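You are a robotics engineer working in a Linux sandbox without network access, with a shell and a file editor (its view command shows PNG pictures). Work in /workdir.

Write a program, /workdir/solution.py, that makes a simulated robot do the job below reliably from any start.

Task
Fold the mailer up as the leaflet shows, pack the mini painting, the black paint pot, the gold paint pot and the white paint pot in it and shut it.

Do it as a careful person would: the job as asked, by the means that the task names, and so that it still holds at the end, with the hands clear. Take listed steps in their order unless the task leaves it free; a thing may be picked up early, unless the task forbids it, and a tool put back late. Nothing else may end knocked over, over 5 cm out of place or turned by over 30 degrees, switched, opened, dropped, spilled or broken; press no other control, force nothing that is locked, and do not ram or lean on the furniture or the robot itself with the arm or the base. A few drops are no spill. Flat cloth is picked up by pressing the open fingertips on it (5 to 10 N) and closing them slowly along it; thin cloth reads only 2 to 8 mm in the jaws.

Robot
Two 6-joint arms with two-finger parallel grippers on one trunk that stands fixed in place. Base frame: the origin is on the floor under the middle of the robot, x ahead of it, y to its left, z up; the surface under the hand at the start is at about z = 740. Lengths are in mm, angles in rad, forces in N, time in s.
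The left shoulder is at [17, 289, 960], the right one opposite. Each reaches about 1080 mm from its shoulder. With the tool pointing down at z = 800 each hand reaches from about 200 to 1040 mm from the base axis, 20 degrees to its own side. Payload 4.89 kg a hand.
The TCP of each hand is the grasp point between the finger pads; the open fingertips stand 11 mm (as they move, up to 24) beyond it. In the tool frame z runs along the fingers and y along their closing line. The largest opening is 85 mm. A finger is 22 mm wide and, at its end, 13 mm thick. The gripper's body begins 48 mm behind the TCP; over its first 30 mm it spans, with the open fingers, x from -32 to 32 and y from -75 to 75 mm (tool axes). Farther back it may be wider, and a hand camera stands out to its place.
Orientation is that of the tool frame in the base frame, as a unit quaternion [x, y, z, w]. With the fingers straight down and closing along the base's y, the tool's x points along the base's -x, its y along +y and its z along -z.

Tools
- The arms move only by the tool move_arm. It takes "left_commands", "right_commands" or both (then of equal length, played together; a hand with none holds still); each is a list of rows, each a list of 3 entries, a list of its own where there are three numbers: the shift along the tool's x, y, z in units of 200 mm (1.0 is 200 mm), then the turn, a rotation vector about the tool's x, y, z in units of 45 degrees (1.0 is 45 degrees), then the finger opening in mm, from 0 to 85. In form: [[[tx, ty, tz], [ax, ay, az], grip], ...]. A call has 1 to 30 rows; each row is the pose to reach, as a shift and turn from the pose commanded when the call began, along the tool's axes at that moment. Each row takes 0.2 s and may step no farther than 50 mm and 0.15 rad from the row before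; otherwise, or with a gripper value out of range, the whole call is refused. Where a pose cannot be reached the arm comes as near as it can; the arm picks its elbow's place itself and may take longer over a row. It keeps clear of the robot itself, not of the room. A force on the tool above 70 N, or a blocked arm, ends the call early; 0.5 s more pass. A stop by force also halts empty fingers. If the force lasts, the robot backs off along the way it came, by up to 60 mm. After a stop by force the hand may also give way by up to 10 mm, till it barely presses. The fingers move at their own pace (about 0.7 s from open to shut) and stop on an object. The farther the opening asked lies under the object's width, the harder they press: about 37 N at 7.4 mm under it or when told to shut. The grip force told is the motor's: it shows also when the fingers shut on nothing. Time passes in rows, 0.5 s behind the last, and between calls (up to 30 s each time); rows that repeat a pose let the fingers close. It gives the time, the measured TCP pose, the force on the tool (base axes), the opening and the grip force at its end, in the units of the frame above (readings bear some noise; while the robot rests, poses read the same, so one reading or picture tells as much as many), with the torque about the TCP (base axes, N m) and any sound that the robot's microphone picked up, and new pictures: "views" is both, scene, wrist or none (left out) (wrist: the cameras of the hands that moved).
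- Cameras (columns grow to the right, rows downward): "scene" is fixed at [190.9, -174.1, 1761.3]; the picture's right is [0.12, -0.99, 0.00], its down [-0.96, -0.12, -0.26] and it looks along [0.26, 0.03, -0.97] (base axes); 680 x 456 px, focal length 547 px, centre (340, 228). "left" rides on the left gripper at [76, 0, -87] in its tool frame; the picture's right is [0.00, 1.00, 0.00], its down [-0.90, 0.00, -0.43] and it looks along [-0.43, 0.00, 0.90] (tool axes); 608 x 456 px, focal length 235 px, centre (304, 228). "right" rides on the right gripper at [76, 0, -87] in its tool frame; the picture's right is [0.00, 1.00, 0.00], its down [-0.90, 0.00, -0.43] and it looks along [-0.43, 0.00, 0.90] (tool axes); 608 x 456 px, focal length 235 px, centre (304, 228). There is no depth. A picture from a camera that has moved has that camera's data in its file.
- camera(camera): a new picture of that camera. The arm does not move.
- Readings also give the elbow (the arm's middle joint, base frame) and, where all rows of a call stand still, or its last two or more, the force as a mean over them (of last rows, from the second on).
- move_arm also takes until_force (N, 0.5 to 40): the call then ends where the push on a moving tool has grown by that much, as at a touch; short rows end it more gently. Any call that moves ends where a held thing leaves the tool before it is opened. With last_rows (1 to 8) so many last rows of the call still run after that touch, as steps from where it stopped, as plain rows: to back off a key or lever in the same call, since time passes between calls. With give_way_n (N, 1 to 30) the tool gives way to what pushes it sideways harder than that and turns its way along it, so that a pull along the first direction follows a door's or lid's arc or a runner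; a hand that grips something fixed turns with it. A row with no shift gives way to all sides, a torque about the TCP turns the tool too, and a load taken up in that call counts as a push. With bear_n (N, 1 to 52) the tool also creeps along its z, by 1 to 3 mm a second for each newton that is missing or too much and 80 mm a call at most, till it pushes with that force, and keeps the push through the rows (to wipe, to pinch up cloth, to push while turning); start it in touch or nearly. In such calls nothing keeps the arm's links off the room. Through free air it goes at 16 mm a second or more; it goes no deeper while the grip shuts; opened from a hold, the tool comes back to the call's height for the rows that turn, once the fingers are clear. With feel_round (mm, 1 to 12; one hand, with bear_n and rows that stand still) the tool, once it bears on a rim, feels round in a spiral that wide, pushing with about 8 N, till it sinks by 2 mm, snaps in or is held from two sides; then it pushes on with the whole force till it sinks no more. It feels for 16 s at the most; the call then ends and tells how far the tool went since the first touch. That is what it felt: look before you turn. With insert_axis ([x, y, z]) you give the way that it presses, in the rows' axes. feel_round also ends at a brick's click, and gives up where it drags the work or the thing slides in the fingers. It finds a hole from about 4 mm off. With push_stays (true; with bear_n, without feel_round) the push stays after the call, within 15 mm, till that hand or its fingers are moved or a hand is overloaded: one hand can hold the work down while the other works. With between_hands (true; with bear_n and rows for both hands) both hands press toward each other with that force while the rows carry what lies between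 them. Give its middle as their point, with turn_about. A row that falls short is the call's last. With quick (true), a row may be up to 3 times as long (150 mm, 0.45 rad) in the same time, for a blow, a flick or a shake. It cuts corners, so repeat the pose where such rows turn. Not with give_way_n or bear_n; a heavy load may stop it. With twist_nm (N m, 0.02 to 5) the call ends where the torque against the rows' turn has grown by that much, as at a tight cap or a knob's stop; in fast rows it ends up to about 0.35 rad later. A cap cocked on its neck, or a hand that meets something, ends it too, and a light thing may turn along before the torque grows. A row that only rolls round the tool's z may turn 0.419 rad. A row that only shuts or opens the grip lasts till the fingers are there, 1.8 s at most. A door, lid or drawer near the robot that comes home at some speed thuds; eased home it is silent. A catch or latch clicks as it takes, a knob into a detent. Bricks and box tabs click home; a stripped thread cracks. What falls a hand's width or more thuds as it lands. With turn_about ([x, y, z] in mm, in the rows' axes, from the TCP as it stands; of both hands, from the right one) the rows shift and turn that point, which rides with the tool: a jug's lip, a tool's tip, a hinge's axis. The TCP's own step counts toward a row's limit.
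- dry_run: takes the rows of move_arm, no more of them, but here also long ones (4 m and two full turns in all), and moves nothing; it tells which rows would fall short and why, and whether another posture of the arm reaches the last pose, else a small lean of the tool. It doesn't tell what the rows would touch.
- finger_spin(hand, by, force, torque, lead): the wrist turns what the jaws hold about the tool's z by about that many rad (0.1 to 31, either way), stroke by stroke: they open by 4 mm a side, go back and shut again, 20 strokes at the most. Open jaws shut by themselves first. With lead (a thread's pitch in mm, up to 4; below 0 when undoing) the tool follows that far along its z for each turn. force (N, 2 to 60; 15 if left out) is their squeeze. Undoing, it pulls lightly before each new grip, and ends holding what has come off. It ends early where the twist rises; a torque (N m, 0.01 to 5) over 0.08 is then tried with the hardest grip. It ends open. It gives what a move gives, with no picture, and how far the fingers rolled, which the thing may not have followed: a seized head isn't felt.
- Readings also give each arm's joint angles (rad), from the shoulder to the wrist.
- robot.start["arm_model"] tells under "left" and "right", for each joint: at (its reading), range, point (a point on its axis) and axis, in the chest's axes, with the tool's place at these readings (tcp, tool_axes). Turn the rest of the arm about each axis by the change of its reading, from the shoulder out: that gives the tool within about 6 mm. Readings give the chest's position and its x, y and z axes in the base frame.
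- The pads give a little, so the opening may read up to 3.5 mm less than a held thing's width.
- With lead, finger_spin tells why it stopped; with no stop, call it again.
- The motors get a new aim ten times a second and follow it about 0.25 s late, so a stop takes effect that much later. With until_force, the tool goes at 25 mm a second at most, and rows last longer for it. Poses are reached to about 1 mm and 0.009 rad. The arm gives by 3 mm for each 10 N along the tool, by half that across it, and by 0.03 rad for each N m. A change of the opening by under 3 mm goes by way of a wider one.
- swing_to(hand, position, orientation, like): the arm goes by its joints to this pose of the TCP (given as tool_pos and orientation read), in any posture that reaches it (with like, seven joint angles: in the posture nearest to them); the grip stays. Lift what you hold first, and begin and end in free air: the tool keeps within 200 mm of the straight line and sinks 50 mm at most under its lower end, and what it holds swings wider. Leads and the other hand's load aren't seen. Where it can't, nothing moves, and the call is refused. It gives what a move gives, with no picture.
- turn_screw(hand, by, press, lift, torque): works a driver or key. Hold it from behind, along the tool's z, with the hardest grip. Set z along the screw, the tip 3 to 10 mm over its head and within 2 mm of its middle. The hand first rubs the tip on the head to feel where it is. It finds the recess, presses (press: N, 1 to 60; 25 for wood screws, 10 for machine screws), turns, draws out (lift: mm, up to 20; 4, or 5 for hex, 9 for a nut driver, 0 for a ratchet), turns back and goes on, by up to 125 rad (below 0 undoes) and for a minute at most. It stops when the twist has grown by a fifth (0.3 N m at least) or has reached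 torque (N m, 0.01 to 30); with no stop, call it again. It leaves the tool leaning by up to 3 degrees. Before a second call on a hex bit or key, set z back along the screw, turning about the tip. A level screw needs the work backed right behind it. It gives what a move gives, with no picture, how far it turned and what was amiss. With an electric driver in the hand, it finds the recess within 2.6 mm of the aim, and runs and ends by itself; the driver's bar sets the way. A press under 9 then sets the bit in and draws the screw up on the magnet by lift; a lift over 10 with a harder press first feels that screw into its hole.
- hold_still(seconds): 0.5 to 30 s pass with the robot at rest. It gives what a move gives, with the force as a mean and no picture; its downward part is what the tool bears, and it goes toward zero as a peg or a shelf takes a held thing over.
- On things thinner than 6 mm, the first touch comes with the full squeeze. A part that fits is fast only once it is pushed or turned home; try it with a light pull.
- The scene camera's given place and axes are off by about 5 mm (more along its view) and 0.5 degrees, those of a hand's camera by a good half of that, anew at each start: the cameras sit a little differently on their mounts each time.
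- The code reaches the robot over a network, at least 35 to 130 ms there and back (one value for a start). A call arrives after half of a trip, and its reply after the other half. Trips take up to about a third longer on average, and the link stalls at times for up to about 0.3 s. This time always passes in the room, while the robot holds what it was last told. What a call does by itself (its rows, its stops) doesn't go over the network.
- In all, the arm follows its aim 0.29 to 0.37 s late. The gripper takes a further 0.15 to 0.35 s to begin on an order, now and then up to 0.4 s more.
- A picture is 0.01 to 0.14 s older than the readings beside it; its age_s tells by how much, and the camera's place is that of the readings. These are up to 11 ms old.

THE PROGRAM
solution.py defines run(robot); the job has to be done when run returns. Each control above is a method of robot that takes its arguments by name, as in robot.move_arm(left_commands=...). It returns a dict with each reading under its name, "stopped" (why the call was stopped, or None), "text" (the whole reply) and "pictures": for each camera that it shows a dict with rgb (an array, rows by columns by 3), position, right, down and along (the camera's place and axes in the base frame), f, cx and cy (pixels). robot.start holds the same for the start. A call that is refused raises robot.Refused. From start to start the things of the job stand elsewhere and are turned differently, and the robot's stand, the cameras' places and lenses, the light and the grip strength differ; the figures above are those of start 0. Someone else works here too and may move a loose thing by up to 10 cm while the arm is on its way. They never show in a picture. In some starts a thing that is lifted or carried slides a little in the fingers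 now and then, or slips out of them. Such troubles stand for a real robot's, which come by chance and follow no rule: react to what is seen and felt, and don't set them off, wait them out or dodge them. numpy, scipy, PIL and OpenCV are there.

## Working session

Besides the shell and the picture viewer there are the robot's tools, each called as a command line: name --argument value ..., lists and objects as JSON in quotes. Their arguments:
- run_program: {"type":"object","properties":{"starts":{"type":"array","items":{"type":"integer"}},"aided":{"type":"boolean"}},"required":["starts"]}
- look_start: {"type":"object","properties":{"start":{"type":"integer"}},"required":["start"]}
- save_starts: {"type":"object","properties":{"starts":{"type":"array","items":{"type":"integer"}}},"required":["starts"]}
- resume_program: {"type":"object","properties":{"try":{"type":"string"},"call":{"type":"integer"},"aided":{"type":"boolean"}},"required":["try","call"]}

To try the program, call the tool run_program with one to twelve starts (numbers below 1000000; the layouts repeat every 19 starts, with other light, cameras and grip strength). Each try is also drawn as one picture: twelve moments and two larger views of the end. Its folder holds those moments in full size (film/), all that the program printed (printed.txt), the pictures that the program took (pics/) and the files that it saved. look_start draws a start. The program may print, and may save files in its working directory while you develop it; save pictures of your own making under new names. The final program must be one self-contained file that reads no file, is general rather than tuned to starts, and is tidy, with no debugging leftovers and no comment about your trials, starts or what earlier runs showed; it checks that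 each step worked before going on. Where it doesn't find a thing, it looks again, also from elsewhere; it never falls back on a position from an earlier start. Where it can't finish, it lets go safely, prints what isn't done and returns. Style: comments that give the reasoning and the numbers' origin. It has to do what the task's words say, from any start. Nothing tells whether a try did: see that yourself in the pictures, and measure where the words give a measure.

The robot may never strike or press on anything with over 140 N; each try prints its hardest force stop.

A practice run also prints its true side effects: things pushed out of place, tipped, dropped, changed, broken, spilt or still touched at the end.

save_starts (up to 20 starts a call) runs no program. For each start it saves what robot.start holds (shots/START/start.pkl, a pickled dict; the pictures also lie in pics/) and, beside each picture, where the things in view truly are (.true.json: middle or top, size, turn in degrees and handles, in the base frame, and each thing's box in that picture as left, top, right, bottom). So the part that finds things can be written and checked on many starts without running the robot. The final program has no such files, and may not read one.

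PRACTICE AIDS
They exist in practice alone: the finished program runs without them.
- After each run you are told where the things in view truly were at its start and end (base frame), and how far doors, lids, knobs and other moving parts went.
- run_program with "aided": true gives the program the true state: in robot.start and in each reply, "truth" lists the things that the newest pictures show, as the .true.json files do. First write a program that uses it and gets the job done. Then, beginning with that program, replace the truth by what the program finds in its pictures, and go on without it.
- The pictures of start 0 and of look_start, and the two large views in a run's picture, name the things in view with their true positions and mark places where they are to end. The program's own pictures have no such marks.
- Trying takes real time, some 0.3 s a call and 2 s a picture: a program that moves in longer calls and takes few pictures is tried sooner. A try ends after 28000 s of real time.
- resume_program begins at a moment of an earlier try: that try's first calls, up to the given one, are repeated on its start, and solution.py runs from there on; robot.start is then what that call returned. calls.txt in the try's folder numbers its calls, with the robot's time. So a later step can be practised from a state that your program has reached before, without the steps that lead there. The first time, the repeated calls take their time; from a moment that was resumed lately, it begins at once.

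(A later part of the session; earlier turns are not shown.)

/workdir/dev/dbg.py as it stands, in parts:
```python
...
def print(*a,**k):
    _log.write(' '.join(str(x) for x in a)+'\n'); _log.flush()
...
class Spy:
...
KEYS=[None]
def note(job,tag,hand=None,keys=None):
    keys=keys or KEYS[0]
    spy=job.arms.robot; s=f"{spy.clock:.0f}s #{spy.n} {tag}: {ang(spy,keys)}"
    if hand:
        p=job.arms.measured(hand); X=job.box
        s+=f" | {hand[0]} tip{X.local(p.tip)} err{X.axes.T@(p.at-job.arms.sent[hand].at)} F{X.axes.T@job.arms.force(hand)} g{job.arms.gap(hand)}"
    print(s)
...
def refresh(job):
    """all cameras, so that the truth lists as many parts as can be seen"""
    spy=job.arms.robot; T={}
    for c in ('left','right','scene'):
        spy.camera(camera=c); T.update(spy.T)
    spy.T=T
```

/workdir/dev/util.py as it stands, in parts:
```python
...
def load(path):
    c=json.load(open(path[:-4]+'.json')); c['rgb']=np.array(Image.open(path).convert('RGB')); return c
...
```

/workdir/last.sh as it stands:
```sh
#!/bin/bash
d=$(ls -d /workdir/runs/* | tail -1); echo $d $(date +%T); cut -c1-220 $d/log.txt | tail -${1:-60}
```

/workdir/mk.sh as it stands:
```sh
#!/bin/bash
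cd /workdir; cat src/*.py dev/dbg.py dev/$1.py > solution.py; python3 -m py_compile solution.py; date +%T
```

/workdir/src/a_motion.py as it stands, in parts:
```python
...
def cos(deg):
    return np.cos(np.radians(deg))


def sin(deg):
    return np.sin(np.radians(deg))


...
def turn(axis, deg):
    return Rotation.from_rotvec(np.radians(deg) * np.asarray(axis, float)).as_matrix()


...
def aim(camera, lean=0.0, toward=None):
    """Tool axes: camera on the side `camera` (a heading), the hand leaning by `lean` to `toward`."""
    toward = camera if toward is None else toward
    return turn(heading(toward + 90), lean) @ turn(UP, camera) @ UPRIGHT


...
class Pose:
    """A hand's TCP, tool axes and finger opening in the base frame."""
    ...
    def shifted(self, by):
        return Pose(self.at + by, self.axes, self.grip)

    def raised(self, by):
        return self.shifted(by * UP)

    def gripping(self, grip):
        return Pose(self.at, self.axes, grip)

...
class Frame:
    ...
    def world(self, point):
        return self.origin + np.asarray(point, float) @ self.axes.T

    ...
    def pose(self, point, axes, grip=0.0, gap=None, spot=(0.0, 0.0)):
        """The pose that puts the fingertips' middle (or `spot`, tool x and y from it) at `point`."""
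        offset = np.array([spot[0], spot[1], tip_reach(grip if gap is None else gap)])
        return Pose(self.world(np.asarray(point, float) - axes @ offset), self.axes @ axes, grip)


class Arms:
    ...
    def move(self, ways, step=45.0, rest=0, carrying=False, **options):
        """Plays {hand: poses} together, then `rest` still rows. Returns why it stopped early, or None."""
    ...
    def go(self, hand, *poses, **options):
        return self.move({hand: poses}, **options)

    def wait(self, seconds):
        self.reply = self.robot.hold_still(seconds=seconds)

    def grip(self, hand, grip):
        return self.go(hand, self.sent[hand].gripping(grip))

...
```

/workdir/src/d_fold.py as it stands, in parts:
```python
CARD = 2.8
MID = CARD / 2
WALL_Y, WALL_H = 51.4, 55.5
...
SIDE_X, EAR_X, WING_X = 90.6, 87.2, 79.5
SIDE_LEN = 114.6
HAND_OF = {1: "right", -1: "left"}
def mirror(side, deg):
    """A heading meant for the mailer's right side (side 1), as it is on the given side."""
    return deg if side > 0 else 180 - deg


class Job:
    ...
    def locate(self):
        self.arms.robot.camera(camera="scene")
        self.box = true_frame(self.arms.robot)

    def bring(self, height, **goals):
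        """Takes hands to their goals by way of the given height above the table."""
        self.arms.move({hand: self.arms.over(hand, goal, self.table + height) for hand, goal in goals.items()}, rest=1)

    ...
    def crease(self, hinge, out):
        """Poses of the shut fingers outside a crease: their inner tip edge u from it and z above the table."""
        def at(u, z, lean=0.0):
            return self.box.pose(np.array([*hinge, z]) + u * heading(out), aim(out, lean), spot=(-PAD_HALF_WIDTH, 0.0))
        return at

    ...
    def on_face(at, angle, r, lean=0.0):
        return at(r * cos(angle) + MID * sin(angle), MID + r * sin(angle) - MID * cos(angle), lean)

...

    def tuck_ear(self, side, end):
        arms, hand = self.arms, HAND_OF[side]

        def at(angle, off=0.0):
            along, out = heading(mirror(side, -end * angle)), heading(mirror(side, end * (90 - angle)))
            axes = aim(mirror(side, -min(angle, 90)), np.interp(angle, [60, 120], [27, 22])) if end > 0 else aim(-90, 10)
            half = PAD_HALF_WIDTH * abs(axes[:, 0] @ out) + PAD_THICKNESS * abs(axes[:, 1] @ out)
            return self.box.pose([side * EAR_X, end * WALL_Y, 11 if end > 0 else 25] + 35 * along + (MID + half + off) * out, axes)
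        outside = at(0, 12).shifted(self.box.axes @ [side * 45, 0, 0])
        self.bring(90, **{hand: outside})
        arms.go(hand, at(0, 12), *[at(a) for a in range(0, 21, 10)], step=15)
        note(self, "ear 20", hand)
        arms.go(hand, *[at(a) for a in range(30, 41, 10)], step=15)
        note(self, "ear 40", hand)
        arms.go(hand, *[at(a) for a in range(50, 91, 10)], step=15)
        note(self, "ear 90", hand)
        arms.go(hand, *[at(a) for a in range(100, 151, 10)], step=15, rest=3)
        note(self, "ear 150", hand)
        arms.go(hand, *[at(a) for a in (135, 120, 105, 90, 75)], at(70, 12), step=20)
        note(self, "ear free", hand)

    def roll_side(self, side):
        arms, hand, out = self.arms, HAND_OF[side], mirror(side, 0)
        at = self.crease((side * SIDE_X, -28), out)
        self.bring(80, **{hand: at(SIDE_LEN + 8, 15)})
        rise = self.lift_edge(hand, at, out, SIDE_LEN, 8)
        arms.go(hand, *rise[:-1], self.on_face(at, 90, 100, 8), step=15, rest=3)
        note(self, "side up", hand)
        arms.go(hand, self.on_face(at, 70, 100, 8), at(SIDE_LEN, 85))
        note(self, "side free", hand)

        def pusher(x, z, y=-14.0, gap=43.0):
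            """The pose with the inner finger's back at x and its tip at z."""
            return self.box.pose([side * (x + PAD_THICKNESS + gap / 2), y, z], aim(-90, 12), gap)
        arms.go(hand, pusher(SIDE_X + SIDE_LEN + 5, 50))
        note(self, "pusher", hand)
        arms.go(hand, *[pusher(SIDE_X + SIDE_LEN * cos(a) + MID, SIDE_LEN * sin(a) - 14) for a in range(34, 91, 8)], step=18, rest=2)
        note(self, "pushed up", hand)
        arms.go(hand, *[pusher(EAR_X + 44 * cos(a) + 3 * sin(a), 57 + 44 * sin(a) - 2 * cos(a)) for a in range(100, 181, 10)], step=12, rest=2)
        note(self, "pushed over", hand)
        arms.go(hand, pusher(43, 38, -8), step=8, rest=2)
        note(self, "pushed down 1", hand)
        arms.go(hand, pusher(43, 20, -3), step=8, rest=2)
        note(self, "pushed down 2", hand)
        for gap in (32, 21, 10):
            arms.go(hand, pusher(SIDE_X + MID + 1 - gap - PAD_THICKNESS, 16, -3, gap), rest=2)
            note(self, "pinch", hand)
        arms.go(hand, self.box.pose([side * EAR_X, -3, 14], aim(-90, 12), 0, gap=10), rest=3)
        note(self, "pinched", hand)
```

resume_program --try "024_start13" --call 77 --aided true

```text
start 13: the program ran to its end; ended at 190 s after 9 calls; force stops 0; side effects: mailer is still touched; picture: runs/025_start13/film.png
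truly, at the start (base frame, mm): mailer middle [538.0, 237.0, 741.0], turned -95.0 degrees; mini painting middle [524.0, -117.0, 754.0], turned 170.0 degrees; mailer inside top [542.0, 237.0, 743.0], turned -95.0 degrees; black paint pot middle [631.0, -82.0, 758.0], turned 158.0 degrees; gold paint pot middle [612.0, -157.0, 758.0], turned 167.0 degrees; white paint pot middle [593.0, -233.0, 758.0], turned 176.0 degrees; mailer left back ear middle [625.0, 340.0, 741.0], turned to 0.0 degrees (shut 90.0, open 0.0); mailer left outer wall middle [548.0, 355.0, 741.0], turned to -0.0 degrees (shut 90.0, open 0.0); mailer left wall top middle [551.0, 386.0, 741.0], turned to -0.0 degrees (shut 90.0, open 0.0); mailer left inner wall middle [553.0, 416.0, 741.0], turned to -0.0 degrees (shut 90.0, open 0.0); mailer left lid wing middle [703.0, 322.0, 741.0], turned to 0.0 degrees (shut 90.0, open 0.0); mailer back wall middle [617.0, 230.0, 741.0], turned to -0.0 degrees (shut 90.0, open 0.0); mailer left front ear middle [470.0, 353.0, 741.0], turned to -0.0 degrees (shut 90.0, open 0.0); mailer lid middle [694.0, 223.0, 741.0], turned to -0.0 degrees (shut 90.0, open 0.0); mailer front wall middle [460.0, 244.0, 741.0], turned to 0.0 degrees (shut 90.0, open 0.0); mailer tuck flap middle [767.0, 217.0, 741.0], turned to -0.0 degrees (shut 90.0, open 0.0)
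truly, at the end (base frame, mm): mailer middle [495.0, 308.0, 741.0], turned -90.0 degrees; mini painting middle [524.0, -117.0, 754.0], turned 170.0 degrees; mailer inside top [499.0, 308.0, 743.0], turned -90.0 degrees; black paint pot middle [631.0, -82.0, 758.0], turned 158.0 degrees; gold paint pot middle [612.0, -157.0, 758.0], turned 167.0 degrees; white paint pot middle [593.0, -233.0, 758.0], turned 176.0 degrees; mailer left outer wall middle [495.0, 427.0, 742.0], turned to 0.8 degrees (shut 90.0, open 0.0); mailer left front ear middle [441.0, 418.0, 767.0], turned to -0.4 degrees (shut 90.0, open 0.0); mailer left back ear middle [554.0, 417.0, 767.0], turned to -6.4 degrees (shut 90.0, open 0.0); mailer left wall top middle [495.0, 457.0, 742.0], turned to 1.1 degrees (shut 90.0, open 0.0); mailer right inner wall middle [494.0, 129.0, 742.0], turned to -0.2 degrees (shut 90.0, open 0.0); mailer front wall middle [440.0, 308.0, 769.0], turned to 83.5 degrees (shut 90.0, open 0.0); mailer right wall top middle [494.0, 159.0, 742.0], turned to -0.2 degrees (shut 90.0, open 0.0); mailer back wall middle [552.0, 308.0, 769.0], turned to 79.1 degrees (shut 90.0, open 0.0); mailer left inner wall middle [496.0, 487.0, 743.0], turned to -0.0 degrees (shut 90.0, open 0.0); mailer left lid wing middle [563.0, 407.0, 846.0], turned to 0.6 degrees (shut 90.0, open 0.0)
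truly, parts that move: mailer left back ear turns from 90 (shut) to 0 (open) degrees: 0 at the start, -6.4 to 0 on the way, -6.4 at the end; mailer left outer wall turns from 90 (shut) to 0 (open) degrees: -0 at the start, -0 to 1 on the way, 0.8 at the end; mailer left wall top turns from 90 (shut) to 0 (open) degrees: -0 at the start, -0 to 1.2 on the way, 1.1 at the end; mailer left inner wall turns from 90 (shut) to 0 (open) degrees: -0 at the start, -0 to -0 on the way, -0 at the end; mailer left lid wing turns from 90 (shut) to 0 (open) degrees: 0 at the start, 0 to 0.7 on the way, 0.6 at the end; mailer back wall turns from 90 (shut) to 0 (open) degrees: -0 at the start, -0 to 86.6 on the way, 79.1 at the end; mailer left front ear turns from 90 (shut) to 0 (open) degrees: -0 at the start, -0.4 to -0 on the way, -0.4 at the end; mailer lid turns from 90 (shut) to 0 (open) degrees: -0 at the start, -0 to 5 on the way, 4.3 at the end
```

```bash
cd /workdir; ./last.sh 70 | grep -v "joint\|elbow\|chest\|orientation\|torque"
```

```text
/workdir/runs/025_start13 10:52:41
182s #3 down: F=84 B=79 ro=0 rt=-0 ri=-0 @[495 308 741]-90.0 t0 | r tip[222.7 -28.8  -0.4] err[ 0.4 -0.8  0.1] F[-0.4  0.9 -0.7] g0.1
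184s #4 bear: F=84 B=79 ro=0 rt=-0 ri=-0 @[495 308 741]-90.0 t0 | r tip[216.4 -28.8  -0.3] err[-6.  -0.8  0.2] F[2.4 0.2 1. ] g0.1
clock: 184.2
left_tool_pos: [490.6, 383.2, 765.5]
left_wrist_force: [-1.3, 3.3, 27.9]
left_mean force: [-1.24, 3.62, 27.27]
left_finger_gap: 0.1
left_gripper_force: 35.8
right_tool_pos: [466.2, 91.8, 763.9]
right_wrist_force: [0.3, -5.4, 0.9]
right_mean force: [0.17, -2.38, 0.98]
right_finger_gap: 0.1
right_gripper_force: 34.8
185s #5 after: F=84 B=79 ro=0 rt=-0 ri=-0 @[495 308 741]-90.0 t0 | r tip[216.4 -28.9  -0.3] err[-6.  -0.9  0.2] F[5.2 0.6 1.4] g0.1
190s #6 bear up: F=84 B=79 rt=-0 ri=-0 @[495 308 741]-90.0 t0 | r tip[202.9 -28.3  49.8] err[-1.8  0.5 -0.1] F[-0.2  0.  -0.2] g0.1
clock: 189.6
left_tool_pos: [490.6, 383.3, 765.5]
left_wrist_force: [1.2, 2.5, 26.8]
left_mean force: [0.99, 2.06, 26.64]
left_finger_gap: 0.1
left_gripper_force: 36.1
right_tool_pos: [466.6, 105.2, 814.0]
right_wrist_force: [-0.4, 0.2, -0.1]
right_mean force: [0.01, 0.25, -0.24]
right_finger_gap: 0.1
right_gripper_force: 35.5
190s #9 seen: F=84 B=79 rt=-0 ri=-0 @[495 308 741]-90.0 t0 | r tip[202.9 -28.3  49.8] err[-1.8  0.5 -0.1] F[-0.2  0.  -0.2] g0.1
```

```bash
cd /workdir; cat runs/025*/printed.txt | head; ls runs/025*/film runs/025*/pics; grep -n "clock: 189.6" -A32 runs/025*/log.txt | grep -v "joint\|elbow\|chest\|orientation" | head -30; python3 - <<'EOF'
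import cv2,glob
f=sorted(glob.glob('/workdir/runs/025*/pics/*right.png'))[-1]
print(f)
EOF
```

```text
runs/025_start13/film:
00_136s.png
01_144s.png
02_153s.png
03_153s.png
04_163s.png
05_173s.png
06_176s.png
07_176s.png
08_190s.png
09_190s.png
10_190s.png
11_190s.png

runs/025_start13/pics:
102_scene.json
102_scene.png
103_scene.json
103_scene.png
110_left.json
110_left.png
111_right.json
111_right.png
112_scene.json
112_scene.png
27:clock: 189.6
28-left_tool_pos: [490.6, 383.3, 765.5]
30-left_wrist_force: [1.2, 2.5, 26.8]
31-left_mean force: [0.99, 2.06, 26.64]
32-left_wrist_torque: [-0.05, 0.01, 0.0]
33-left_finger_gap: 0.1
34-left_gripper_force: 36.1
37-right_tool_pos: [466.6, 105.2, 814.0]
39-right_wrist_force: [-0.4, 0.2, -0.1]
40-right_mean force: [0.01, 0.25, -0.24]
41-right_wrist_torque: [-0.01, -0.03, -0.04]
42-right_finger_gap: 0.1
43-right_gripper_force: 35.5
49-190s #9 seen: F=84 B=79 rt=-0 ri=-0 @[495 308 741]-90.0 t0 | r tip[202.9 -28.3  49.8] err[-1.8  0.5 -0.1] F[-0.2  0.  -0.2] g0.1
/workdir/runs/025_start13/pics/111_right.png
```

View /workdir/runs/025_start13/pics/111_right.png

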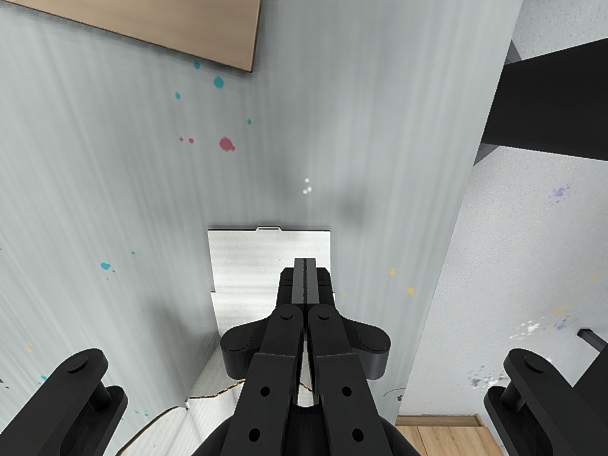

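```bash
cd /workdir; cat runs/025*/pics/111_right.json; cat dev/util.py; python3 - <<'EOF'
import json
T=json.load(open('shots/13/pics/000_scene.true.json'))
T=T if isinstance(T,list) else T.get('things',T)
print([t['name'] for t in T])
EOF
```

```text
{"position": [467.9, 30.1, 901.3], "right": [-1.0, -0.003, -0.0018], "down": [-0.0035, 0.9052, 0.425], "along": [0.0003, 0.425, -0.9052], "f": 234.8, "cx": 304.0, "cy": 228.0, "age_s": 0.041}import numpy as np, cv2, json
from PIL import Image
def load(path):
    c=json.load(open(path[:-4]+'.json')); c['rgb']=np.array(Image.open(path).convert('RGB')); return c
def proj(c,P):
    d=np.asarray(P,float)-c['position']; z=d@c['along']
    return np.stack([c['cx']+c['f']*(d@c['right'])/z, c['cy']+c['f']*(d@c['down'])/z],-1)
def rect(c,cen,yaw,box,z,s):
    xs=np.arange(box[0],box[1],1/s); ys=np.arange(box[3],box[2],-1/s)
    X,Y=np.meshgrid(xs,ys); a=np.radians(yaw)
    P=np.stack([cen[0]+X*np.cos(a)-Y*np.sin(a),cen[1]+X*np.sin(a)+Y*np.cos(a),0*X+z],-1)
    uv=proj(c,P).astype(np.float32)-0.5
    return cv2.remap(c['rgb'],uv[...,0],uv[...,1],cv2.INTER_CUBIC)
def grid(im,box,s,d=20):
    im=im.copy()
    for x in range(int(np.ceil(box[0]/d))*d,box[1],d):
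        u=int((x-box[0])*s); cv2.line(im,(u,0),(u,6),(255,0,0),1); cv2.putText(im,str(x),(u-10,18),0,0.35,(255,0,0),1)
        for y in range(int(np.ceil(box[2]/d))*d,box[3],d): cv2.circle(im,(u,int((box[3]-y)*s)),1,(255,0,0),-1)
    for y in range(int(np.ceil(box[2]/d))*d,box[3],d):
        v=int((box[3]-y)*s); cv2.putText(im,str(y),(2,v+4),0,0.35,(255,0,0),1)
    return im
['mailer', 'mini painting', 'mailer inside', 'black paint pot', 'gold paint pot', 'white paint pot', 'mailer left back ear', 'mailer left outer wall', 'mailer left wall top', 'mailer left inner wall', 'mailer left lid wing', 'mailer back wall', 'mailer left front ear', 'mailer lid', 'mailer front wall', 'mailer tuck flap']
```

```bash
cd /workdir; python3 - <<'EOF'
import re
s=open('src/a_motion.py').read()
s=s.replace('''    def gripping(self, grip):''','''    def swung(self, pivot, axis, deg):
        return Pose(pivot + turn(axis, deg) @ (self.at - pivot), turn(axis, deg) @ self.axes, self.grip)

    def gripping(self, grip):''')
open('src/a_motion.py','w').write(s)
s=open('src/d_fold.py').read()
a=s.index('    def roll_side'); b=s.index('        def pusher')
s=s[:a]+'''    def roll_side(self, side, pivot):
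        arms, hand, holder, out = self.arms, HAND_OF[side], HAND_OF[-side], mirror(side, 0)
        at, held = self.crease((side * SIDE_X, -20), out), arms.sent[holder]
        tilt = np.degrees(np.arcsin(38 / (pivot + SIDE_X + SIDE_LEN)))
        self.bring(90, **{hand: at(SIDE_LEN + 15, 15, 33)})
        arms.go(holder, held.swung(self.box.world([-side * pivot, 0, 0]), self.box.axes @ [0, -side, 0], tilt), step=8, rest=1)
        note(self, "tilted", holder)
        arms.go(hand, at(SIDE_LEN - 14, 15, 33), step=15, rest=1)
        note(self, "under", hand)
        under = [at(SIDE_LEN * cos(a) - 10, MID + SIDE_LEN * sin(a) - 17, 33) for a in range(19, 61, 7)]
        arms.move({holder: [held], hand: under[:1]}, step=6)
        note(self, "lowered", holder)
        arms.go(hand, *under[1:], self.on_face(at, 66, 100, 33), self.on_face(at, 78, 100, 22), self.on_face(at, 90, 100, 10), step=15, rest=3)
        note(self, "side up", hand)
        note(self, "side up", holder)
        arms.go(hand, self.on_face(at, 70, 100, 20), at(SIDE_LEN, 85, 20))
        note(self, "side free", hand)

'''+s[b:]
open('src/d_fold.py','w').write(s)
EOF
cat > dev/m4.py <<'EOF'
def run(robot):
    spy=Spy(robot); job=Job(spy); arms=job.arms
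    job.locate(); arms.sent['right'].grip=0; arms.sent['left'].grip=0
    KEYS[0]='F B Lid rfe rbe ro rt ri'
    try:
        job.roll_side(1,205); refresh(job); note(job,'rolled')
        arms.grip('right',40); arms.go('right',arms.sent['right'].raised(80),job.box.pose([100,-70,100],aim(-90,25),70),rest=2); refresh(job)
        note(job,'end')
    except Trouble as e: print('TROUBLE',e)
    except robot.Refused as e: print('REFUSED',e)
EOF
./mk.sh m4
```

```text
10:54:22
```

resume_program --try "024_start13" --call 72 --aided true

```text
start 13: the program ran to its end; ended at 206 s after 24 calls; force stops 0; side effects: mailer front is still touched; picture: runs/026_start13/film.png
truly, at the start (base frame, mm): mailer middle [538.0, 237.0, 741.0], turned -95.0 degrees; mini painting middle [524.0, -117.0, 754.0], turned 170.0 degrees; mailer inside top [542.0, 237.0, 743.0], turned -95.0 degrees; black paint pot middle [631.0, -82.0, 758.0], turned 158.0 degrees; gold paint pot middle [612.0, -157.0, 758.0], turned 167.0 degrees; white paint pot middle [593.0, -233.0, 758.0], turned 176.0 degrees; mailer left back ear middle [625.0, 340.0, 741.0], turned to 0.0 degrees (shut 90.0, open 0.0); mailer left outer wall middle [548.0, 355.0, 741.0], turned to -0.0 degrees (shut 90.0, open 0.0); mailer left wall top middle [551.0, 386.0, 741.0], turned to -0.0 degrees (shut 90.0, open 0.0); mailer left inner wall middle [553.0, 416.0, 741.0], turned to -0.0 degrees (shut 90.0, open 0.0); mailer left lid wing middle [703.0, 322.0, 741.0], turned to 0.0 degrees (shut 90.0, open 0.0); mailer back wall middle [617.0, 230.0, 741.0], turned to -0.0 degrees (shut 90.0, open 0.0); mailer left front ear middle [470.0, 353.0, 741.0], turned to -0.0 degrees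 (shut 90.0, open 0.0); mailer lid middle [694.0, 223.0, 741.0], turned to -0.0 degrees (shut 90.0, open 0.0); mailer front wall middle [460.0, 244.0, 741.0], turned to 0.0 degrees (shut 90.0, open 0.0); mailer tuck flap middle [767.0, 217.0, 741.0], turned to -0.0 degrees (shut 90.0, open 0.0)
truly, at the end (base frame, mm): mailer middle [496.0, 307.0, 743.0], turned -90.0 degrees; mini painting middle [524.0, -117.0, 754.0], turned 170.0 degrees; mailer inside top [500.0, 307.0, 744.0], turned -90.0 degrees; black paint pot middle [631.0, -82.0, 758.0], turned 158.0 degrees; gold paint pot middle [612.0, -157.0, 758.0], turned 167.0 degrees; white paint pot middle [593.0, -233.0, 758.0], turned 176.0 degrees; mailer left front ear middle [444.0, 417.0, 770.0], turned to -0.4 degrees (shut 90.0, open 0.0); mailer front wall middle [445.0, 307.0, 772.0], turned to 88.4 degrees (shut 90.0, open 0.0); mailer left outer wall middle [496.0, 425.0, 743.0], turned to 0.9 degrees (shut 90.0, open 0.0); mailer right front ear middle [467.0, 215.0, 770.0], turned to 78.9 degrees (shut 90.0, open 0.0); mailer left wall top middle [496.0, 456.0, 744.0], turned to 1.2 degrees (shut 90.0, open 0.0); mailer left back ear middle [556.0, 417.0, 766.0], turned to -6.4 degrees (shut 90.0, open 0.0); mailer back wall middle [554.0, 307.0, 768.0], turned to 78.4 degrees (shut 90.0, open 0.0); mailer left inner wall middle [496.0, 486.0, 745.0], turned to 0.9 degrees (shut 90.0, open 0.0); mailer right outer wall middle [496.0, 188.0, 744.0], turned to 3.0 degrees (shut 90.0, open 0.0); mailer left lid wing middle [568.0, 406.0, 845.0], turned to 0.6 degrees (shut 90.0, open 0.0)
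truly, parts that move: mailer left back ear turns from 90 (shut) to 0 (open) degrees: 0 at the start, -6.4 to 0 on the way, -6.4 at the end; mailer left outer wall turns from 90 (shut) to 0 (open) degrees: -0 at the start, -0 to 2.8 on the way, 0.9 at the end; mailer left wall top turns from 90 (shut) to 0 (open) degrees: -0 at the start, -0 to 1.3 on the way, 1.2 at the end; mailer left inner wall turns from 90 (shut) to 0 (open) degrees: -0 at the start, -0 to 1 on the way, 0.9 at the end; mailer left lid wing turns from 90 (shut) to 0 (open) degrees: 0 at the start, 0 to 0.7 on the way, 0.6 at the end; mailer back wall turns from 90 (shut) to 0 (open) degrees: -0 at the start, -0 to 86.6 on the way, 78.4 at the end; mailer left front ear turns from 90 (shut) to 0 (open) degrees: -0 at the start, -0.5 to -0 on the way, -0.4 at the end; mailer lid turns from 90 (shut) to 0 (open) degrees: -0 at the start, -0 to 5 on the way, 4.3 at the end
```

```bash
cd /workdir; ./last.sh 70
```

```text
/workdir/runs/026_start13 10:57:57
174s #3 tilted: F=85 B=79 ro=0 rt=-0 ri=-0 @[495 308 757]-90.0 t7 | l tip[-64.9 -51.7  31.6] err[ 1.3 -0.2  0.6] F[-0.1  0.  -0.2] g2.9
175s #4 under: F=85 B=79 rfe=69 ro=0 rt=-0 ri=-0 @[495 308 757]-90.0 t7 | r tip[200.6 -21.1   8.8] err[ 0.1 -1.1 -0.1] F[-0.  -0.7 -0.5] g0.1
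176s #5 lowered: F=88 B=79 rfe=69 ro=12 rt=7 ri=6 @[496 307 743]-90.0 t2 | l tip[-62.2 -50.4  20.3] err[1.6 1.1 2.4] F[-0.8  0.2  0.3] g3.3
180s #6 side up: F=88 rfe=70 rbe=73 ro=3 ri=-0 @[496 307 743]-90.0 t1 | r tip[102.9 -21.4 100.2] err[ 0.1 -1.5  0.8] F[ 0.3 -0.2 -0.2] g0.1
180s #6 side up: F=88 rfe=70 rbe=73 ro=3 ri=-0 @[496 307 743]-90.0 t1 | l tip[-62.2 -50.5  20.2] err[1.7 1.  2.2] F[0.1 0.  0.8] g2.7
182s #7 side free: F=88 B=79 rt=27 ri=-0 @[496 307 743]-90.0 t1 | r tip[216.9 -21.   77.6] err[ 1.3 -1.1 -3.6] F[-1.3 -0.4 -0.2] g0.1
185s #8 pusher: F=88 B=79 ro=3 rt=27 ri=-0 @[496 307 743]-90.0 t1 | r tip[240.7 -14.   51.1] err[ 1.  -0.1  1. ] F[-0.2  0.2  0.9] g43.7
188s #9 pushed up: F=88 rfe=70 rbe=73 ro=3 rt=27 ri=-0 @[496 307 743]-90.0 t1 | r tip[121.1 -14.2 101.7] err[-0.5 -0.3  1. ] F[ 0.1  0.  -0.3] g43.7
191s #10 pushed over: F=88 B=79 rfe=70 rbe=73 ro=3 rt=27 @[496 307 743]-90.0 t1 | r tip[ 73.3 -16.2  59.4] err[ 0.5 -2.3  0.3] F[-0.  -0.  -0.1] g43.7
192s #11 pushed down 1: F=90 B=79 rfe=105 rbe=73 ro=3 rt=27 @[496 308 742]-90.0 t1 | r tip[72.8 -8.8 41.5] err[ 0.2 -0.8  3. ] F[0.5 0.2 6.9] g46.1
195s #12 pushed down 2: F=90 B=79 rfe=120 rbe=73 ro=3 rt=27 ri=-0 @[496 308 742]-90.0 t1 | r tip[73.3 -3.5 22.8] err[ 0.8 -0.5  2.3] F[ 0.3 -0.1  3.8] g46.0
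196s #13 pinch: F=90 B=79 rfe=118 rbe=73 ro=3 rt=27 ri=-0 @[495 307 742]-90.0 t1 | r tip[76.8 -2.9 20.2] err[-0.1  0.2  3.6] F[1.2 1.2 5.9] g37.7
198s #14 pinch: F=90 B=79 rfe=108 rbe=73 ro=3 rt=27 ri=-0 @[493 306 742]-91.0 t0 | r tip[82.6 -2.  20.2] err[0.3 1.2 3.3] F[2.7 3.4 4.4] g33.3
199s #15 pinch: F=90 B=79 rfe=102 rbe=73 ro=3 rt=27 ri=-0 @[493 306 742]-92.0 t0 | r tip[87.6 -1.4 19.7] err[-0.2  1.7  2.6] F[1.9 4.2 5.2] g33.0
200s #16 pinched: F=91 B=79 rfe=102 rbe=73 ro=3 rt=27 ri=-0 @[493 306 742]-92.0 t0 | r tip[87.4 -1.4 19.5] err[0.4 1.7 4.5] F[2.3 4.2 8.3] g32.3
200s #19 rolled: F=91 B=79 rfe=102 rbe=73 ro=3 rt=27 ri=-0 @[493 306 742]-92.0 t0
206s #24 end: F=88 B=78 rfe=79 ro=3 rt=27 @[496 307 743]-90.0 t2
```

```bash
cd /workdir; python3 - <<'EOF'
s=open('src/d_fold.py').read()
s=s.replace('''    def tuck_ear(self''','''    def on_front(self, side, angle, grip=0.0):
        """The pose that grips the front wall toward one end, with the wall at `angle`."""
        axes = turn([1, 0, 0], 90 - angle) @ aim(mirror(side, 0), 15)
        return self.box.pose([side * 55, -WALL_Y - 22 * cos(angle), MID + 22 * sin(angle)], axes, grip, gap=CARD)

    def take_front(self, side):
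        arms, hand, grasp = self.arms, HAND_OF[side], self.on_front(side, 83, 30)
        self.bring(100, **{hand: grasp.shifted(-50 * grasp.axes[:, 2])})
        arms.go(hand, grasp, step=20, rest=1)
        arms.grip(hand, 0)
        note(self, "front held", hand)

    def let_go(self, hand, grip=30):
        self.arms.grip(hand, grip)
        pose = self.arms.sent[hand]
        self.arms.go(hand, pose.shifted(-60 * pose.axes[:, 2]), step=25)

    def tuck_ear(self''')
s=s.replace('''        arms.go(hand, *[at(a) for a in range(100, 151, 10)], step=15, rest=3)
        note(self, "ear 150", hand)
        arms.go(hand, *[at(a) for a in (135, 120, 105, 90, 75)], at(70, 12), step=20)
''','''        arms.go(hand, *[at(a) for a in range(100, 171, 10)], step=15, rest=3)
        note(self, "ear 170", hand)
        arms.wait(5)
        note(self, "ear held", hand)
        arms.go(hand, *[at(a) for a in (150, 135, 120, 105, 90, 80)], at(75, 12), step=20)
''')
s=s.replace('''        arms.go(hand, *under[1:], self.on_face(at, 66''','''        arms.go(hand, *under[1:4], step=15, rest=1)
        note(self, "side 40", hand)
        arms.go(hand, *under[4:], self.on_face(at, 66''')
open('src/d_fold.py','w').write(s)
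EOF
cat > dev/m4.py <<'EOF'
def run(robot):
    spy=Spy(robot); job=Job(spy); arms=job.arms
    job.locate(); arms.sent['right'].grip=0; arms.sent['left'].grip=0
    try:
        KEYS[0]='F B rfe rbe'
        job.take_front(-1)
        job.tuck_ear(1,1); job.tuck_ear(1,-1); refresh(job); note(job,'ears')
        job.take_front(1); job.let_go('left')
        KEYS[0]='F B lfe lbe'
        job.tuck_ear(-1,1); job.tuck_ear(-1,-1); refresh(job); note(job,'ears',keys='F B lfe lbe rfe rbe')
        KEYS[0]='F B lfe lbe lo lt li'
        job.roll_side(-1,205); refresh(job); note(job,'rolled')
        arms.grip('left',40); arms.go('left',arms.sent['left'].raised(80),job.box.pose([-100,-70,100],aim(-90,25),70),rest=2); refresh(job)
        note(job,'end')
    except Trouble as e: print('TROUBLE',e)
    except robot.Refused as e: print('REFUSED',e)
EOF
./mk.sh m4
```

```text
10:58:53
```

resume_program --try "019_start13" --call 54 --aided true

```text
start 13: the program ran to its end; ended at 265 s after 64 calls; force stops 0; side effects: mailer front is still touched; picture: runs/027_start13/film.png
truly, at the start (base frame, mm): mailer middle [538.0, 237.0, 741.0], turned -95.0 degrees; mini painting middle [524.0, -117.0, 754.0], turned 170.0 degrees; mailer inside top [542.0, 237.0, 743.0], turned -95.0 degrees; black paint pot middle [631.0, -82.0, 758.0], turned 158.0 degrees; gold paint pot middle [612.0, -157.0, 758.0], turned 167.0 degrees; white paint pot middle [593.0, -233.0, 758.0], turned 176.0 degrees; mailer left back ear middle [625.0, 340.0, 741.0], turned to 0.0 degrees (shut 90.0, open 0.0); mailer left outer wall middle [548.0, 355.0, 741.0], turned to -0.0 degrees (shut 90.0, open 0.0); mailer left wall top middle [551.0, 386.0, 741.0],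 turned to -0.0 degrees (shut 90.0, open 0.0); mailer left inner wall middle [553.0, 416.0, 741.0], turned to -0.0 degrees (shut 90.0, open 0.0); mailer left lid wing middle [703.0, 322.0, 741.0], turned to 0.0 degrees (shut 90.0, open 0.0); mailer back wall middle [617.0, 230.0, 741.0], turned to -0.0 degrees (shut 90.0, open 0.0); mailer left front ear middle [470.0, 353.0, 741.0], turned to -0.0 degrees (shut 90.0, open 0.0); mailer lid middle [694.0, 223.0, 741.0], turned to -0.0 degrees (shut 90.0, open 0.0); mailer front wall middle [460.0, 244.0, 741.0], turned to 0.0 degrees (shut 90.0, open 0.0); mailer tuck flap middle [767.0, 217.0, 741.0], turned to -0.0 degrees (shut 90.0, open 0.0)
truly, at the end (base frame, mm): mailer middle [499.0, 274.0, 743.0], turned -90.0 degrees; mini painting middle [524.0, -117.0, 754.0], turned 170.0 degrees; mailer inside top [503.0, 274.0, 745.0], turned -90.0 degrees; black paint pot middle [631.0, -82.0, 758.0], turned 158.0 degrees; gold paint pot middle [612.0, -157.0, 758.0], turned 167.0 degrees; white paint pot middle [593.0, -233.0, 758.0], turned 176.0 degrees; mailer front wall middle [444.0, 274.0, 771.0], turned to 82.2 degrees (shut 90.0, open 0.0); mailer right front ear middle [466.0, 182.0, 772.0], turned to 78.8 degrees (shut 90.0, open 0.0); mailer left front ear middle [463.0, 373.0, 774.0], turned to 58.8 degrees (shut 90.0, open 0.0); mailer right back ear middle [534.0, 189.0, 772.0], turned to 98.1 degrees (shut 90.0, open 0.0); mailer right outer wall middle [498.0, 155.0, 743.0], turned to 0.9 degrees (shut 90.0, open 0.0); mailer back wall middle [556.0, 273.0, 769.0], turned to 78.3 degrees (shut 90.0, open 0.0); mailer left wall top middle [499.0, 423.0, 746.0], turned to 1.0 degrees (shut 90.0,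 open 0.0); mailer left outer wall middle [499.0, 392.0, 745.0], turned to 0.6 degrees (shut 90.0, open 0.0); mailer left inner wall middle [499.0, 453.0, 747.0], turned to -0.0 degrees (shut 90.0, open 0.0); mailer left back ear middle [534.0, 359.0, 774.0], turned to 95.3 degrees (shut 90.0, open 0.0)
truly, parts that move: mailer left back ear turns from 90 (shut) to 0 (open) degrees: 0 at the start, -6.4 to 162.8 on the way, 95.3 at the end; mailer left outer wall turns from 90 (shut) to 0 (open) degrees: -0 at the start, -0 to 0.6 on the way, 0.6 at the end; mailer left wall top turns from 90 (shut) to 0 (open) degrees: -0 at the start, -0 to 1.2 on the way, 1 at the end; mailer left inner wall turns from 90 (shut) to 0 (open) degrees: -0 at the start, -0 to -0 on the way, -0 at the end; mailer left lid wing turns from 90 (shut) to 0 (open) degrees: 0 at the start, 0 to 0.7 on the way, 0.4 at the end; mailer back wall turns from 90 (shut) to 0 (open) degrees: -0 at the start, -0 to 86.5 on the way, 78.3 at the end; mailer left front ear turns from 90 (shut) to 0 (open) degrees: -0 at the start, -0.4 to 127.9 on the way, 58.8 at the end; mailer lid turns from 90 (shut) to 0 (open) degrees: -0 at the start, -0 to 5 on the way, 4.5 at the end
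```

```bash
cd /workdir; ./last.sh 70
```

```text
/workdir/runs/027_start13 11:04:32
143s #4 front held: F=83 B=82 rfe=-0 @[498 309 741]-90.0 t0 | l tip[-57.2 -55.4  22.2] err[-2.2 -1.3 -1.1] F[-0.1  0.1  0.2] g3.0
148s #6 ear 20: F=83 rfe=-0 rbe=26 @[498 310 742]-90.0 t0 | r tip[123.1  48.6  12.1] err[0.1 0.4 1. ] F[3.8 0.9 0.1] g0.1
149s #7 ear 40: F=83 rfe=-0 rbe=46 @[498 309 742]-90.0 t0 | r tip[119.7  37.9  11.8] err[-0.3  1.9  0.8] F[ 0.9  0.5 -1.4] g0.1
152s #8 ear 90: F=83 B=86 rfe=-0 rbe=98 @[498 309 742]-90.0 t0 | r tip[97.2 17.2 12.3] err[0.6 0.8 1.3] F[1.  1.1 0. ] g0.1
155s #9 ear 170: F=83 B=78 rfe=-0 rbe=167 @[498 309 742]-90.0 t0 | r tip[54.5 33.2 12.7] err[-0.5  0.6  1.7] F[ 0.4 -0.4  0.2] g0.1
161s #10 ear held: F=83 B=78 rfe=-0 rbe=167 @[498 309 742]-90.0 t0 | r tip[54.5 33.2 12.7] err[-0.5  0.6  1.7] F[ 0.2 -0.4  0.2] g0.1
163s #11 ear free: F=83 rfe=-0 rbe=99 @[498 309 742]-90.0 t0 | r tip[114.7  23.4  12.9] err[-2.1  0.2  1.9] F[ 1.5  0.9 -0.6] g0.1
167s #13 ear 20: F=83 rfe=24 rbe=98 @[499 310 742]-89.0 t0 | r tip[124.3 -52.2  25.8] err[-0.5  0.8  0.9] F[ 1.3 -2.  -0.5] g0.1
168s #14 ear 40: F=83 rfe=42 rbe=98 @[500 311 742]-88.0 t0 | r tip[122.5 -41.   27.3] err[-0.9 -0.6  2.4] F[-0.2 -2.8  3.5] g0.1
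170s #15 ear 90: F=83 rfe=100 rbe=98 @[499 310 742]-90.0 t0 | r tip[ 96.4 -15.6  25.9] err[-0.1  0.9  1. ] F[ 0.2 -0.6 -0.2] g0.1
173s #16 ear 170: F=83 B=78 rfe=165 rbe=98 @[498 309 742]-90.0 t0 | r tip[ 54.4 -29.9  24.3] err[-0.6  2.3 -0.6] F[ 0.1  0.3 -0.1] g0.1
178s #17 ear held: F=83 B=78 rfe=165 rbe=98 @[498 309 742]-90.0 t0 | r tip[ 54.3 -29.9  24.4] err[-0.7  2.3 -0.5] F[0.1 0.5 0. ] g0.1
180s #18 ear free: F=83 rfe=79 rbe=98 @[497 308 742]-90.0 t0 | r tip[120.6 -24.5  25.6] err[ 1.3 -0.7  0.7] F[0.8 0.8 1.6] g0.1
180s #21 ears: F=83 rfe=79 rbe=98 @[497 308 742]-90.0 t0
188s #24 front held: F=83 B=78 rfe=79 rbe=98 @[499 309 742]-90.0 t0 | r tip[ 55.4 -54.1  24.3] err[0.4 0.  1.1] F[-0.1 -1.4  0.3] g3.3
196s #28 ear 20: F=83 lfe=-0 lbe=34 @[499 309 742]-89.0 t0 | l tip[-122.8   45.7    9.7] err[ 0.5 -2.6 -1.3] F[-0.7  1.6 -0.5] g0.3
197s #29 ear 40: F=83 lfe=-0 lbe=50 @[499 309 742]-90.0 t0 | l tip[-120.    35.2   10.6] err[ 0.1 -0.8 -0.4] F[-0.3  1.6  0.4] g0.3
201s #30 ear 90: F=83 lfe=-0 lbe=97 @[500 308 742]-90.0 t0 | l tip[-96.5  15.2   8.9] err[ 0.2 -1.2 -2. ] F[-1.7  0.3  0.2] g0.3
204s #31 ear 170: F=83 B=80 lfe=-0 lbe=163 @[501 308 742]-90.0 t0 | l tip[-54.4  31.5   8.7] err[ 0.7 -1.1 -2.3] F[-0.  -0.5 -0. ] g0.3
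209s #32 ear held: F=83 B=80 lfe=-0 lbe=163 @[501 308 742]-90.0 t0 | l tip[-54.4  31.6   8.7] err[ 0.7 -1.  -2.3] F[ 0.  -0.7  0.1] g0.3
212s #33 ear free: F=83 lfe=-0 lbe=96 @[500 308 742]-90.0 t0 | l tip[-114.4   22.5    8.8] err[ 2.6 -0.7 -2.2] F[ 0.4 -0.5 -0.7] g0.3
216s #35 ear 20: F=83 lfe=14 lbe=96 @[502 308 742]-91.0 t0 | l tip[-125.5  -54.8   23.2] err[-0.4 -1.9 -1.7] F[ 0.1 -1.8 -0.2] g0.3
217s #36 ear 40: F=83 lfe=20 lbe=96 @[506 305 742]-93.0 t0 | l tip[-123.6  -43.1   23.2] err[-0.  -2.8 -1.7] F[-1.2 -5.6  0.2] g0.3
218s #37 ear 90: F=86 lfe=63 lbe=96 @[512 287 743]-102.0 t1 | l tip[-106.8  -17.5   25. ] err[-10.   -1.1   0.1] F[-33.9  -1.1   1.3] g0.3
221s #38 ear 170: F=83 B=78 lfe=128 lbe=95 @[499 270 742]-90.0 t0 | l tip[-55.5 -33.   24. ] err[-0.4 -0.9 -0.9] F[-17.4  -0.8   5.9] g0.3
227s #39 ear held: F=83 B=78 lfe=128 lbe=95 @[499 270 742]-90.0 t0 | l tip[-55.6 -32.9  23.9] err[-0.4 -0.8 -1. ] F[-5.3  0.3  2.7] g0.3
229s #40 ear free: F=82 B=78 lfe=59 lbe=95 @[500 273 743]-90.0 t1 | l tip[-119.2  -25.5   22.7] err[ 0.2 -1.7 -2.2] F[ 0.1 -0.  -0.1] g0.3
229s #43 ears: F=82 B=78 lfe=59 rfe=79 lbe=95 rbe=98 @[500 273 743]-90.0 t1
235s #45 tilted: F=80 B=78 lfe=59 lt=1 li=-0 @[500 272 756]-90.0 t7 | r tip[ 58.4 -52.9  37.5] err[0.6 1.2 0.5] F[ 0.2  0.2 -0.4] g2.8
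236s #46 under: F=80 B=78 lfe=59 lo=1 lt=1 li=-0 @[500 272 756]-90.0 t7 | l tip[-200.5  -22.3    7.6] err[-0.1 -2.1 -1.3] F[-0.  -0.3  0.3] g0.3
238s #47 lowered: F=82 B=78 lfe=59 lo=1 lt=1 li=-0 @[499 274 743]-90.0 t1 | r tip[ 54.5 -54.   23.9] err[-0.4  0.1  0.6] F[ 0.4 -0.5  0.7] g2.8
239s #48 side 40: F=82 B=78 lfe=59 lo=1 lt=1 li=-0 @[499 274 743]-90.0 t1 | l tip[-177.3  -21.3   49.6] err[ 0.3 -1.1 -2.4] F[ 0.2  0.7 -0.4] g0.3
242s #49 side up: F=82 B=78 lfe=59 lbe=95 lo=1 lt=1 @[499 274 743]-90.0 t1 | l tip[-102.4  -21.4   97.3] err[ 0.5 -1.4 -2.1] F[0.2 0.1 0.1] g0.3
242s #49 side up: F=82 B=78 lfe=59 lbe=95 lo=1 lt=1 @[499 274 743]-90.0 t1 | r tip[ 55.  -54.   23.9] err[0.1 0.1 0.6] F[ 0.2  0.1 -0.1] g2.8
244s #50 side free: F=82 B=78 lfe=59 lbe=95 li=-0 @[499 274 743]-90.0 t1 | l tip[-214.   -21.9   79.3] err[ 1.6 -1.9 -1.9] F[ 0.1 -0.1  1.1] g0.3
247s #51 pusher: F=82 B=78 lfe=59 lt=1 li=-0 @[499 274 743]-90.0 t1 | l tip[-239.4  -14.6   48.9] err[ 0.4 -0.6 -1.2] F[-0.9  0.1  0.9] g43.7
250s #52 pushed up: F=82 B=78 lfe=59 lo=1 lt=1 li=-0 @[499 274 743]-90.0 t1 | l tip[-120.2  -16.8   97.9] err[ 1.4 -2.7 -2.8] F[ 0.7 -0.1 -0.1] g43.7
253s #53 pushed over: F=82 lfe=59 lbe=95 lo=1 lt=1 li=-0 @[499 274 743]-90.0 t1 | l tip[-71.6 -13.8  55.6] err[ 1.2  0.2 -3.5] F[ 0.4  0.4 -0. ] g43.7
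255s #54 pushed down 1: F=82 lfe=59 lbe=95 lo=1 lt=1 li=-0 @[499 274 743]-90.0 t1 | l tip[-71.1  -8.7  36.5] err[ 1.5 -0.7 -1.6] F[-0.2 -0.2  0.1] g43.7
256s #55 pushed down 2: F=82 lfe=59 lbe=95 lo=1 lt=1 li=-0 @[499 274 743]-90.0 t1 | l tip[-70.6  -4.5  18.1] err[ 2.  -1.5 -2. ] F[ 0.1  0.  -0. ] g43.7
258s #56 pinch: F=82 lfe=59 lbe=95 lo=1 lt=1 li=-0 @[499 274 743]-90.0 t1 | l tip[-76.4  -4.3  14.5] err[ 0.7 -1.3 -1.5] F[-0.1 -0.   0.3] g31.5
259s #57 pinch: F=82 lfe=55 lbe=95 lo=1 lt=1 li=-0 @[499 274 743]-90.0 t1 | l tip[-82.4  -3.8  15. ] err[ 0.2 -0.7 -1. ] F[ 0.6  0.2 -0. ] g20.0
260s #58 pinch: F=82 lfe=43 lbe=95 lo=1 lt=1 li=-0 @[499 274 743]-90.0 t1 | l tip[-87.3  -4.   14.8] err[ 0.8 -1.  -1.2] F[0.3 0.5 0.2] g9.3
262s #59 pinched: F=82 lfe=39 lbe=95 lo=1 lt=1 li=-0 @[499 274 743]-90.0 t1 | l tip[-86.2  -4.5  13.1] err[ 1.1 -1.4 -1.2] F[ 0.5 -0.1  0.4] g0.0
262s #62 rolled: F=82 lfe=39 lbe=95 lo=1 lt=1 li=-0 @[499 274 743]-90.0 t1
TROUBLE left hand out of reach, approached as far as the arm can: row 4 (row 4: the arm would meet the robot's body; short by 9.0 mm and 0.035 rad)
```

```bash
cd /workdir; ls runs/027*/film runs/027*/pics; sed -n 85,100p runs/027*/calls.txt
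```

```text
runs/027_start13/film:
00_136s.png
01_136s.png
02_146s.png
03_155s.png
04_178s.png
05_181s.png
06_204s.png
07_216s.png
08_229s.png
09_242s.png
10_262s.png
11_265s.png

runs/027_start13/pics:
074_scene.json
074_scene.png
075_scene.json
075_scene.png
097_left.json
097_left.png
098_right.json
098_right.png
099_scene.json
099_scene.png
123_left.json
123_left.png
124_right.json
124_right.png
125_scene.json
125_scene.png
144_left.json
144_left.png
145_right.json
145_right.png
146_scene.json
146_scene.png
85 203.6 s move_arm
86 209.2 s hold_still
87 211.5 s move_arm
88 213.8 s move_arm
89 215.7 s move_arm
90 216.8 s move_arm
91 218.4 s move_arm
92 221.3 s move_arm
93 226.9 s hold_still
94 229.0 s move_arm
95 229.1 s camera
96 229.2 s camera
97 229.3 s camera
98 233.7 s move_arm
99 234.9 s move_arm
100 236.2 s move_arm
```

View /workdir/runs/027_start13/film.png

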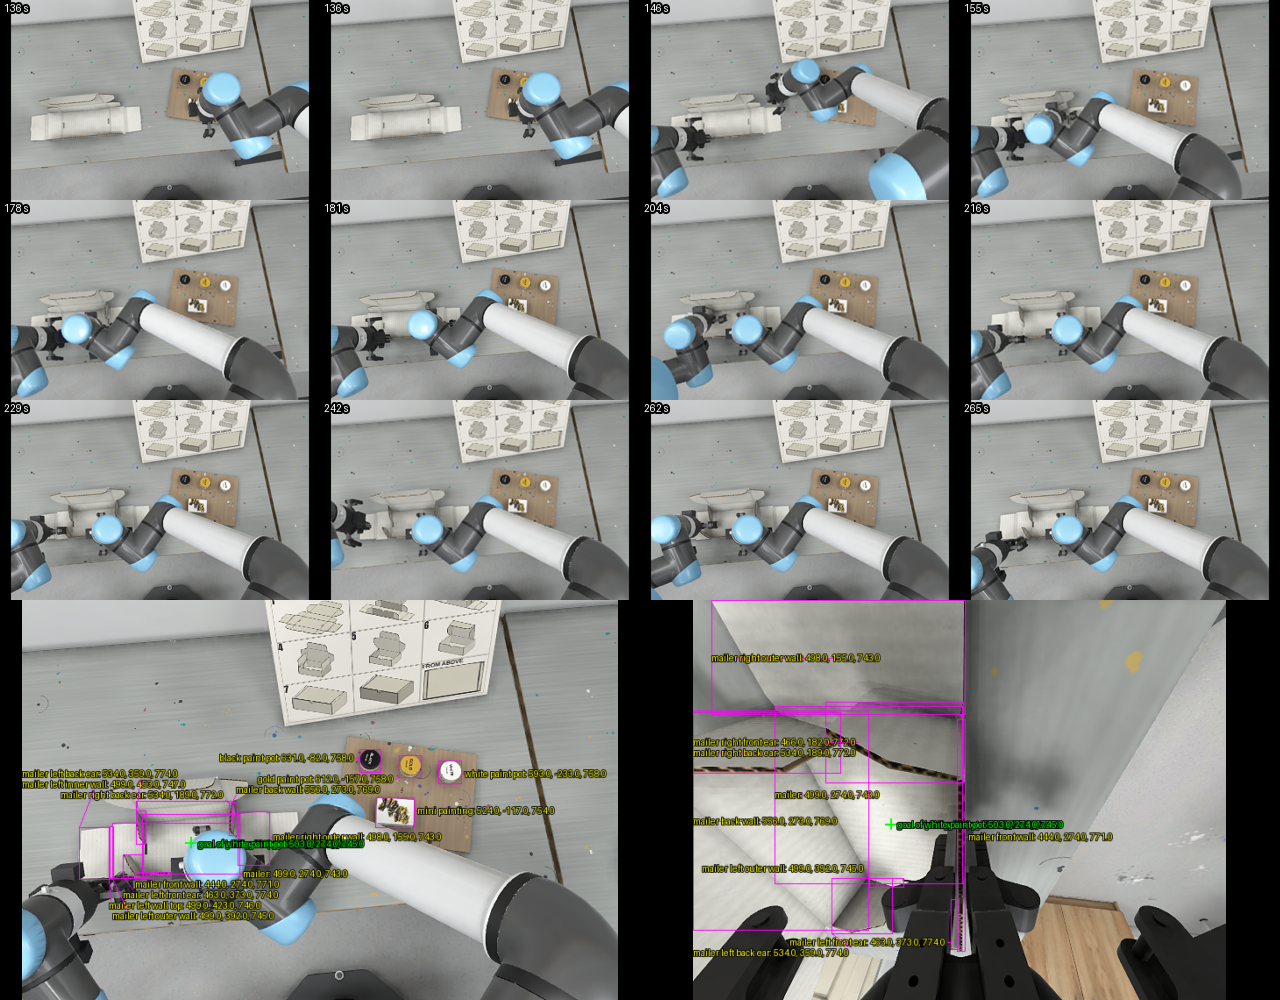

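```bash
cd /workdir; python3 - <<'EOF'
s=open('src/d_fold.py').read()
s=s.replace('''if end > 0 else aim(-90, 10)
''','''if end > 0 else \\
                turn([0, side, 0], np.interp(angle, [95, 155], [29, 5])) @ aim(-90, np.interp(angle, [95, 155], [3, 9]))
''')
open('src/d_fold.py','w').write(s)
EOF
cat > dev/m4.py <<'EOF'
def run(robot):
    spy=Spy(robot); job=Job(spy); arms=job.arms
    job.locate(); arms.sent['right'].grip=0; arms.sent['left'].grip=0
    try:
        KEYS[0]='F B lfe lbe'
        job.tuck_ear(-1,-1); refresh(job); note(job,'ears',keys='F B lfe lbe rfe rbe')
        KEYS[0]='F B lfe lbe lo lt li'
        job.roll_side(-1,205); refresh(job); note(job,'rolled')
        arms.grip('left',40); arms.go('left',arms.sent['left'].raised(80),job.box.pose([-100,-40,100],aim(-90,15),70),rest=2); refresh(job)
        note(job,'end')
    except Trouble as e: print('TROUBLE',e)
    except robot.Refused as e: print('REFUSED',e)
EOF
./mk.sh m4
```

```text
11:05:45
```

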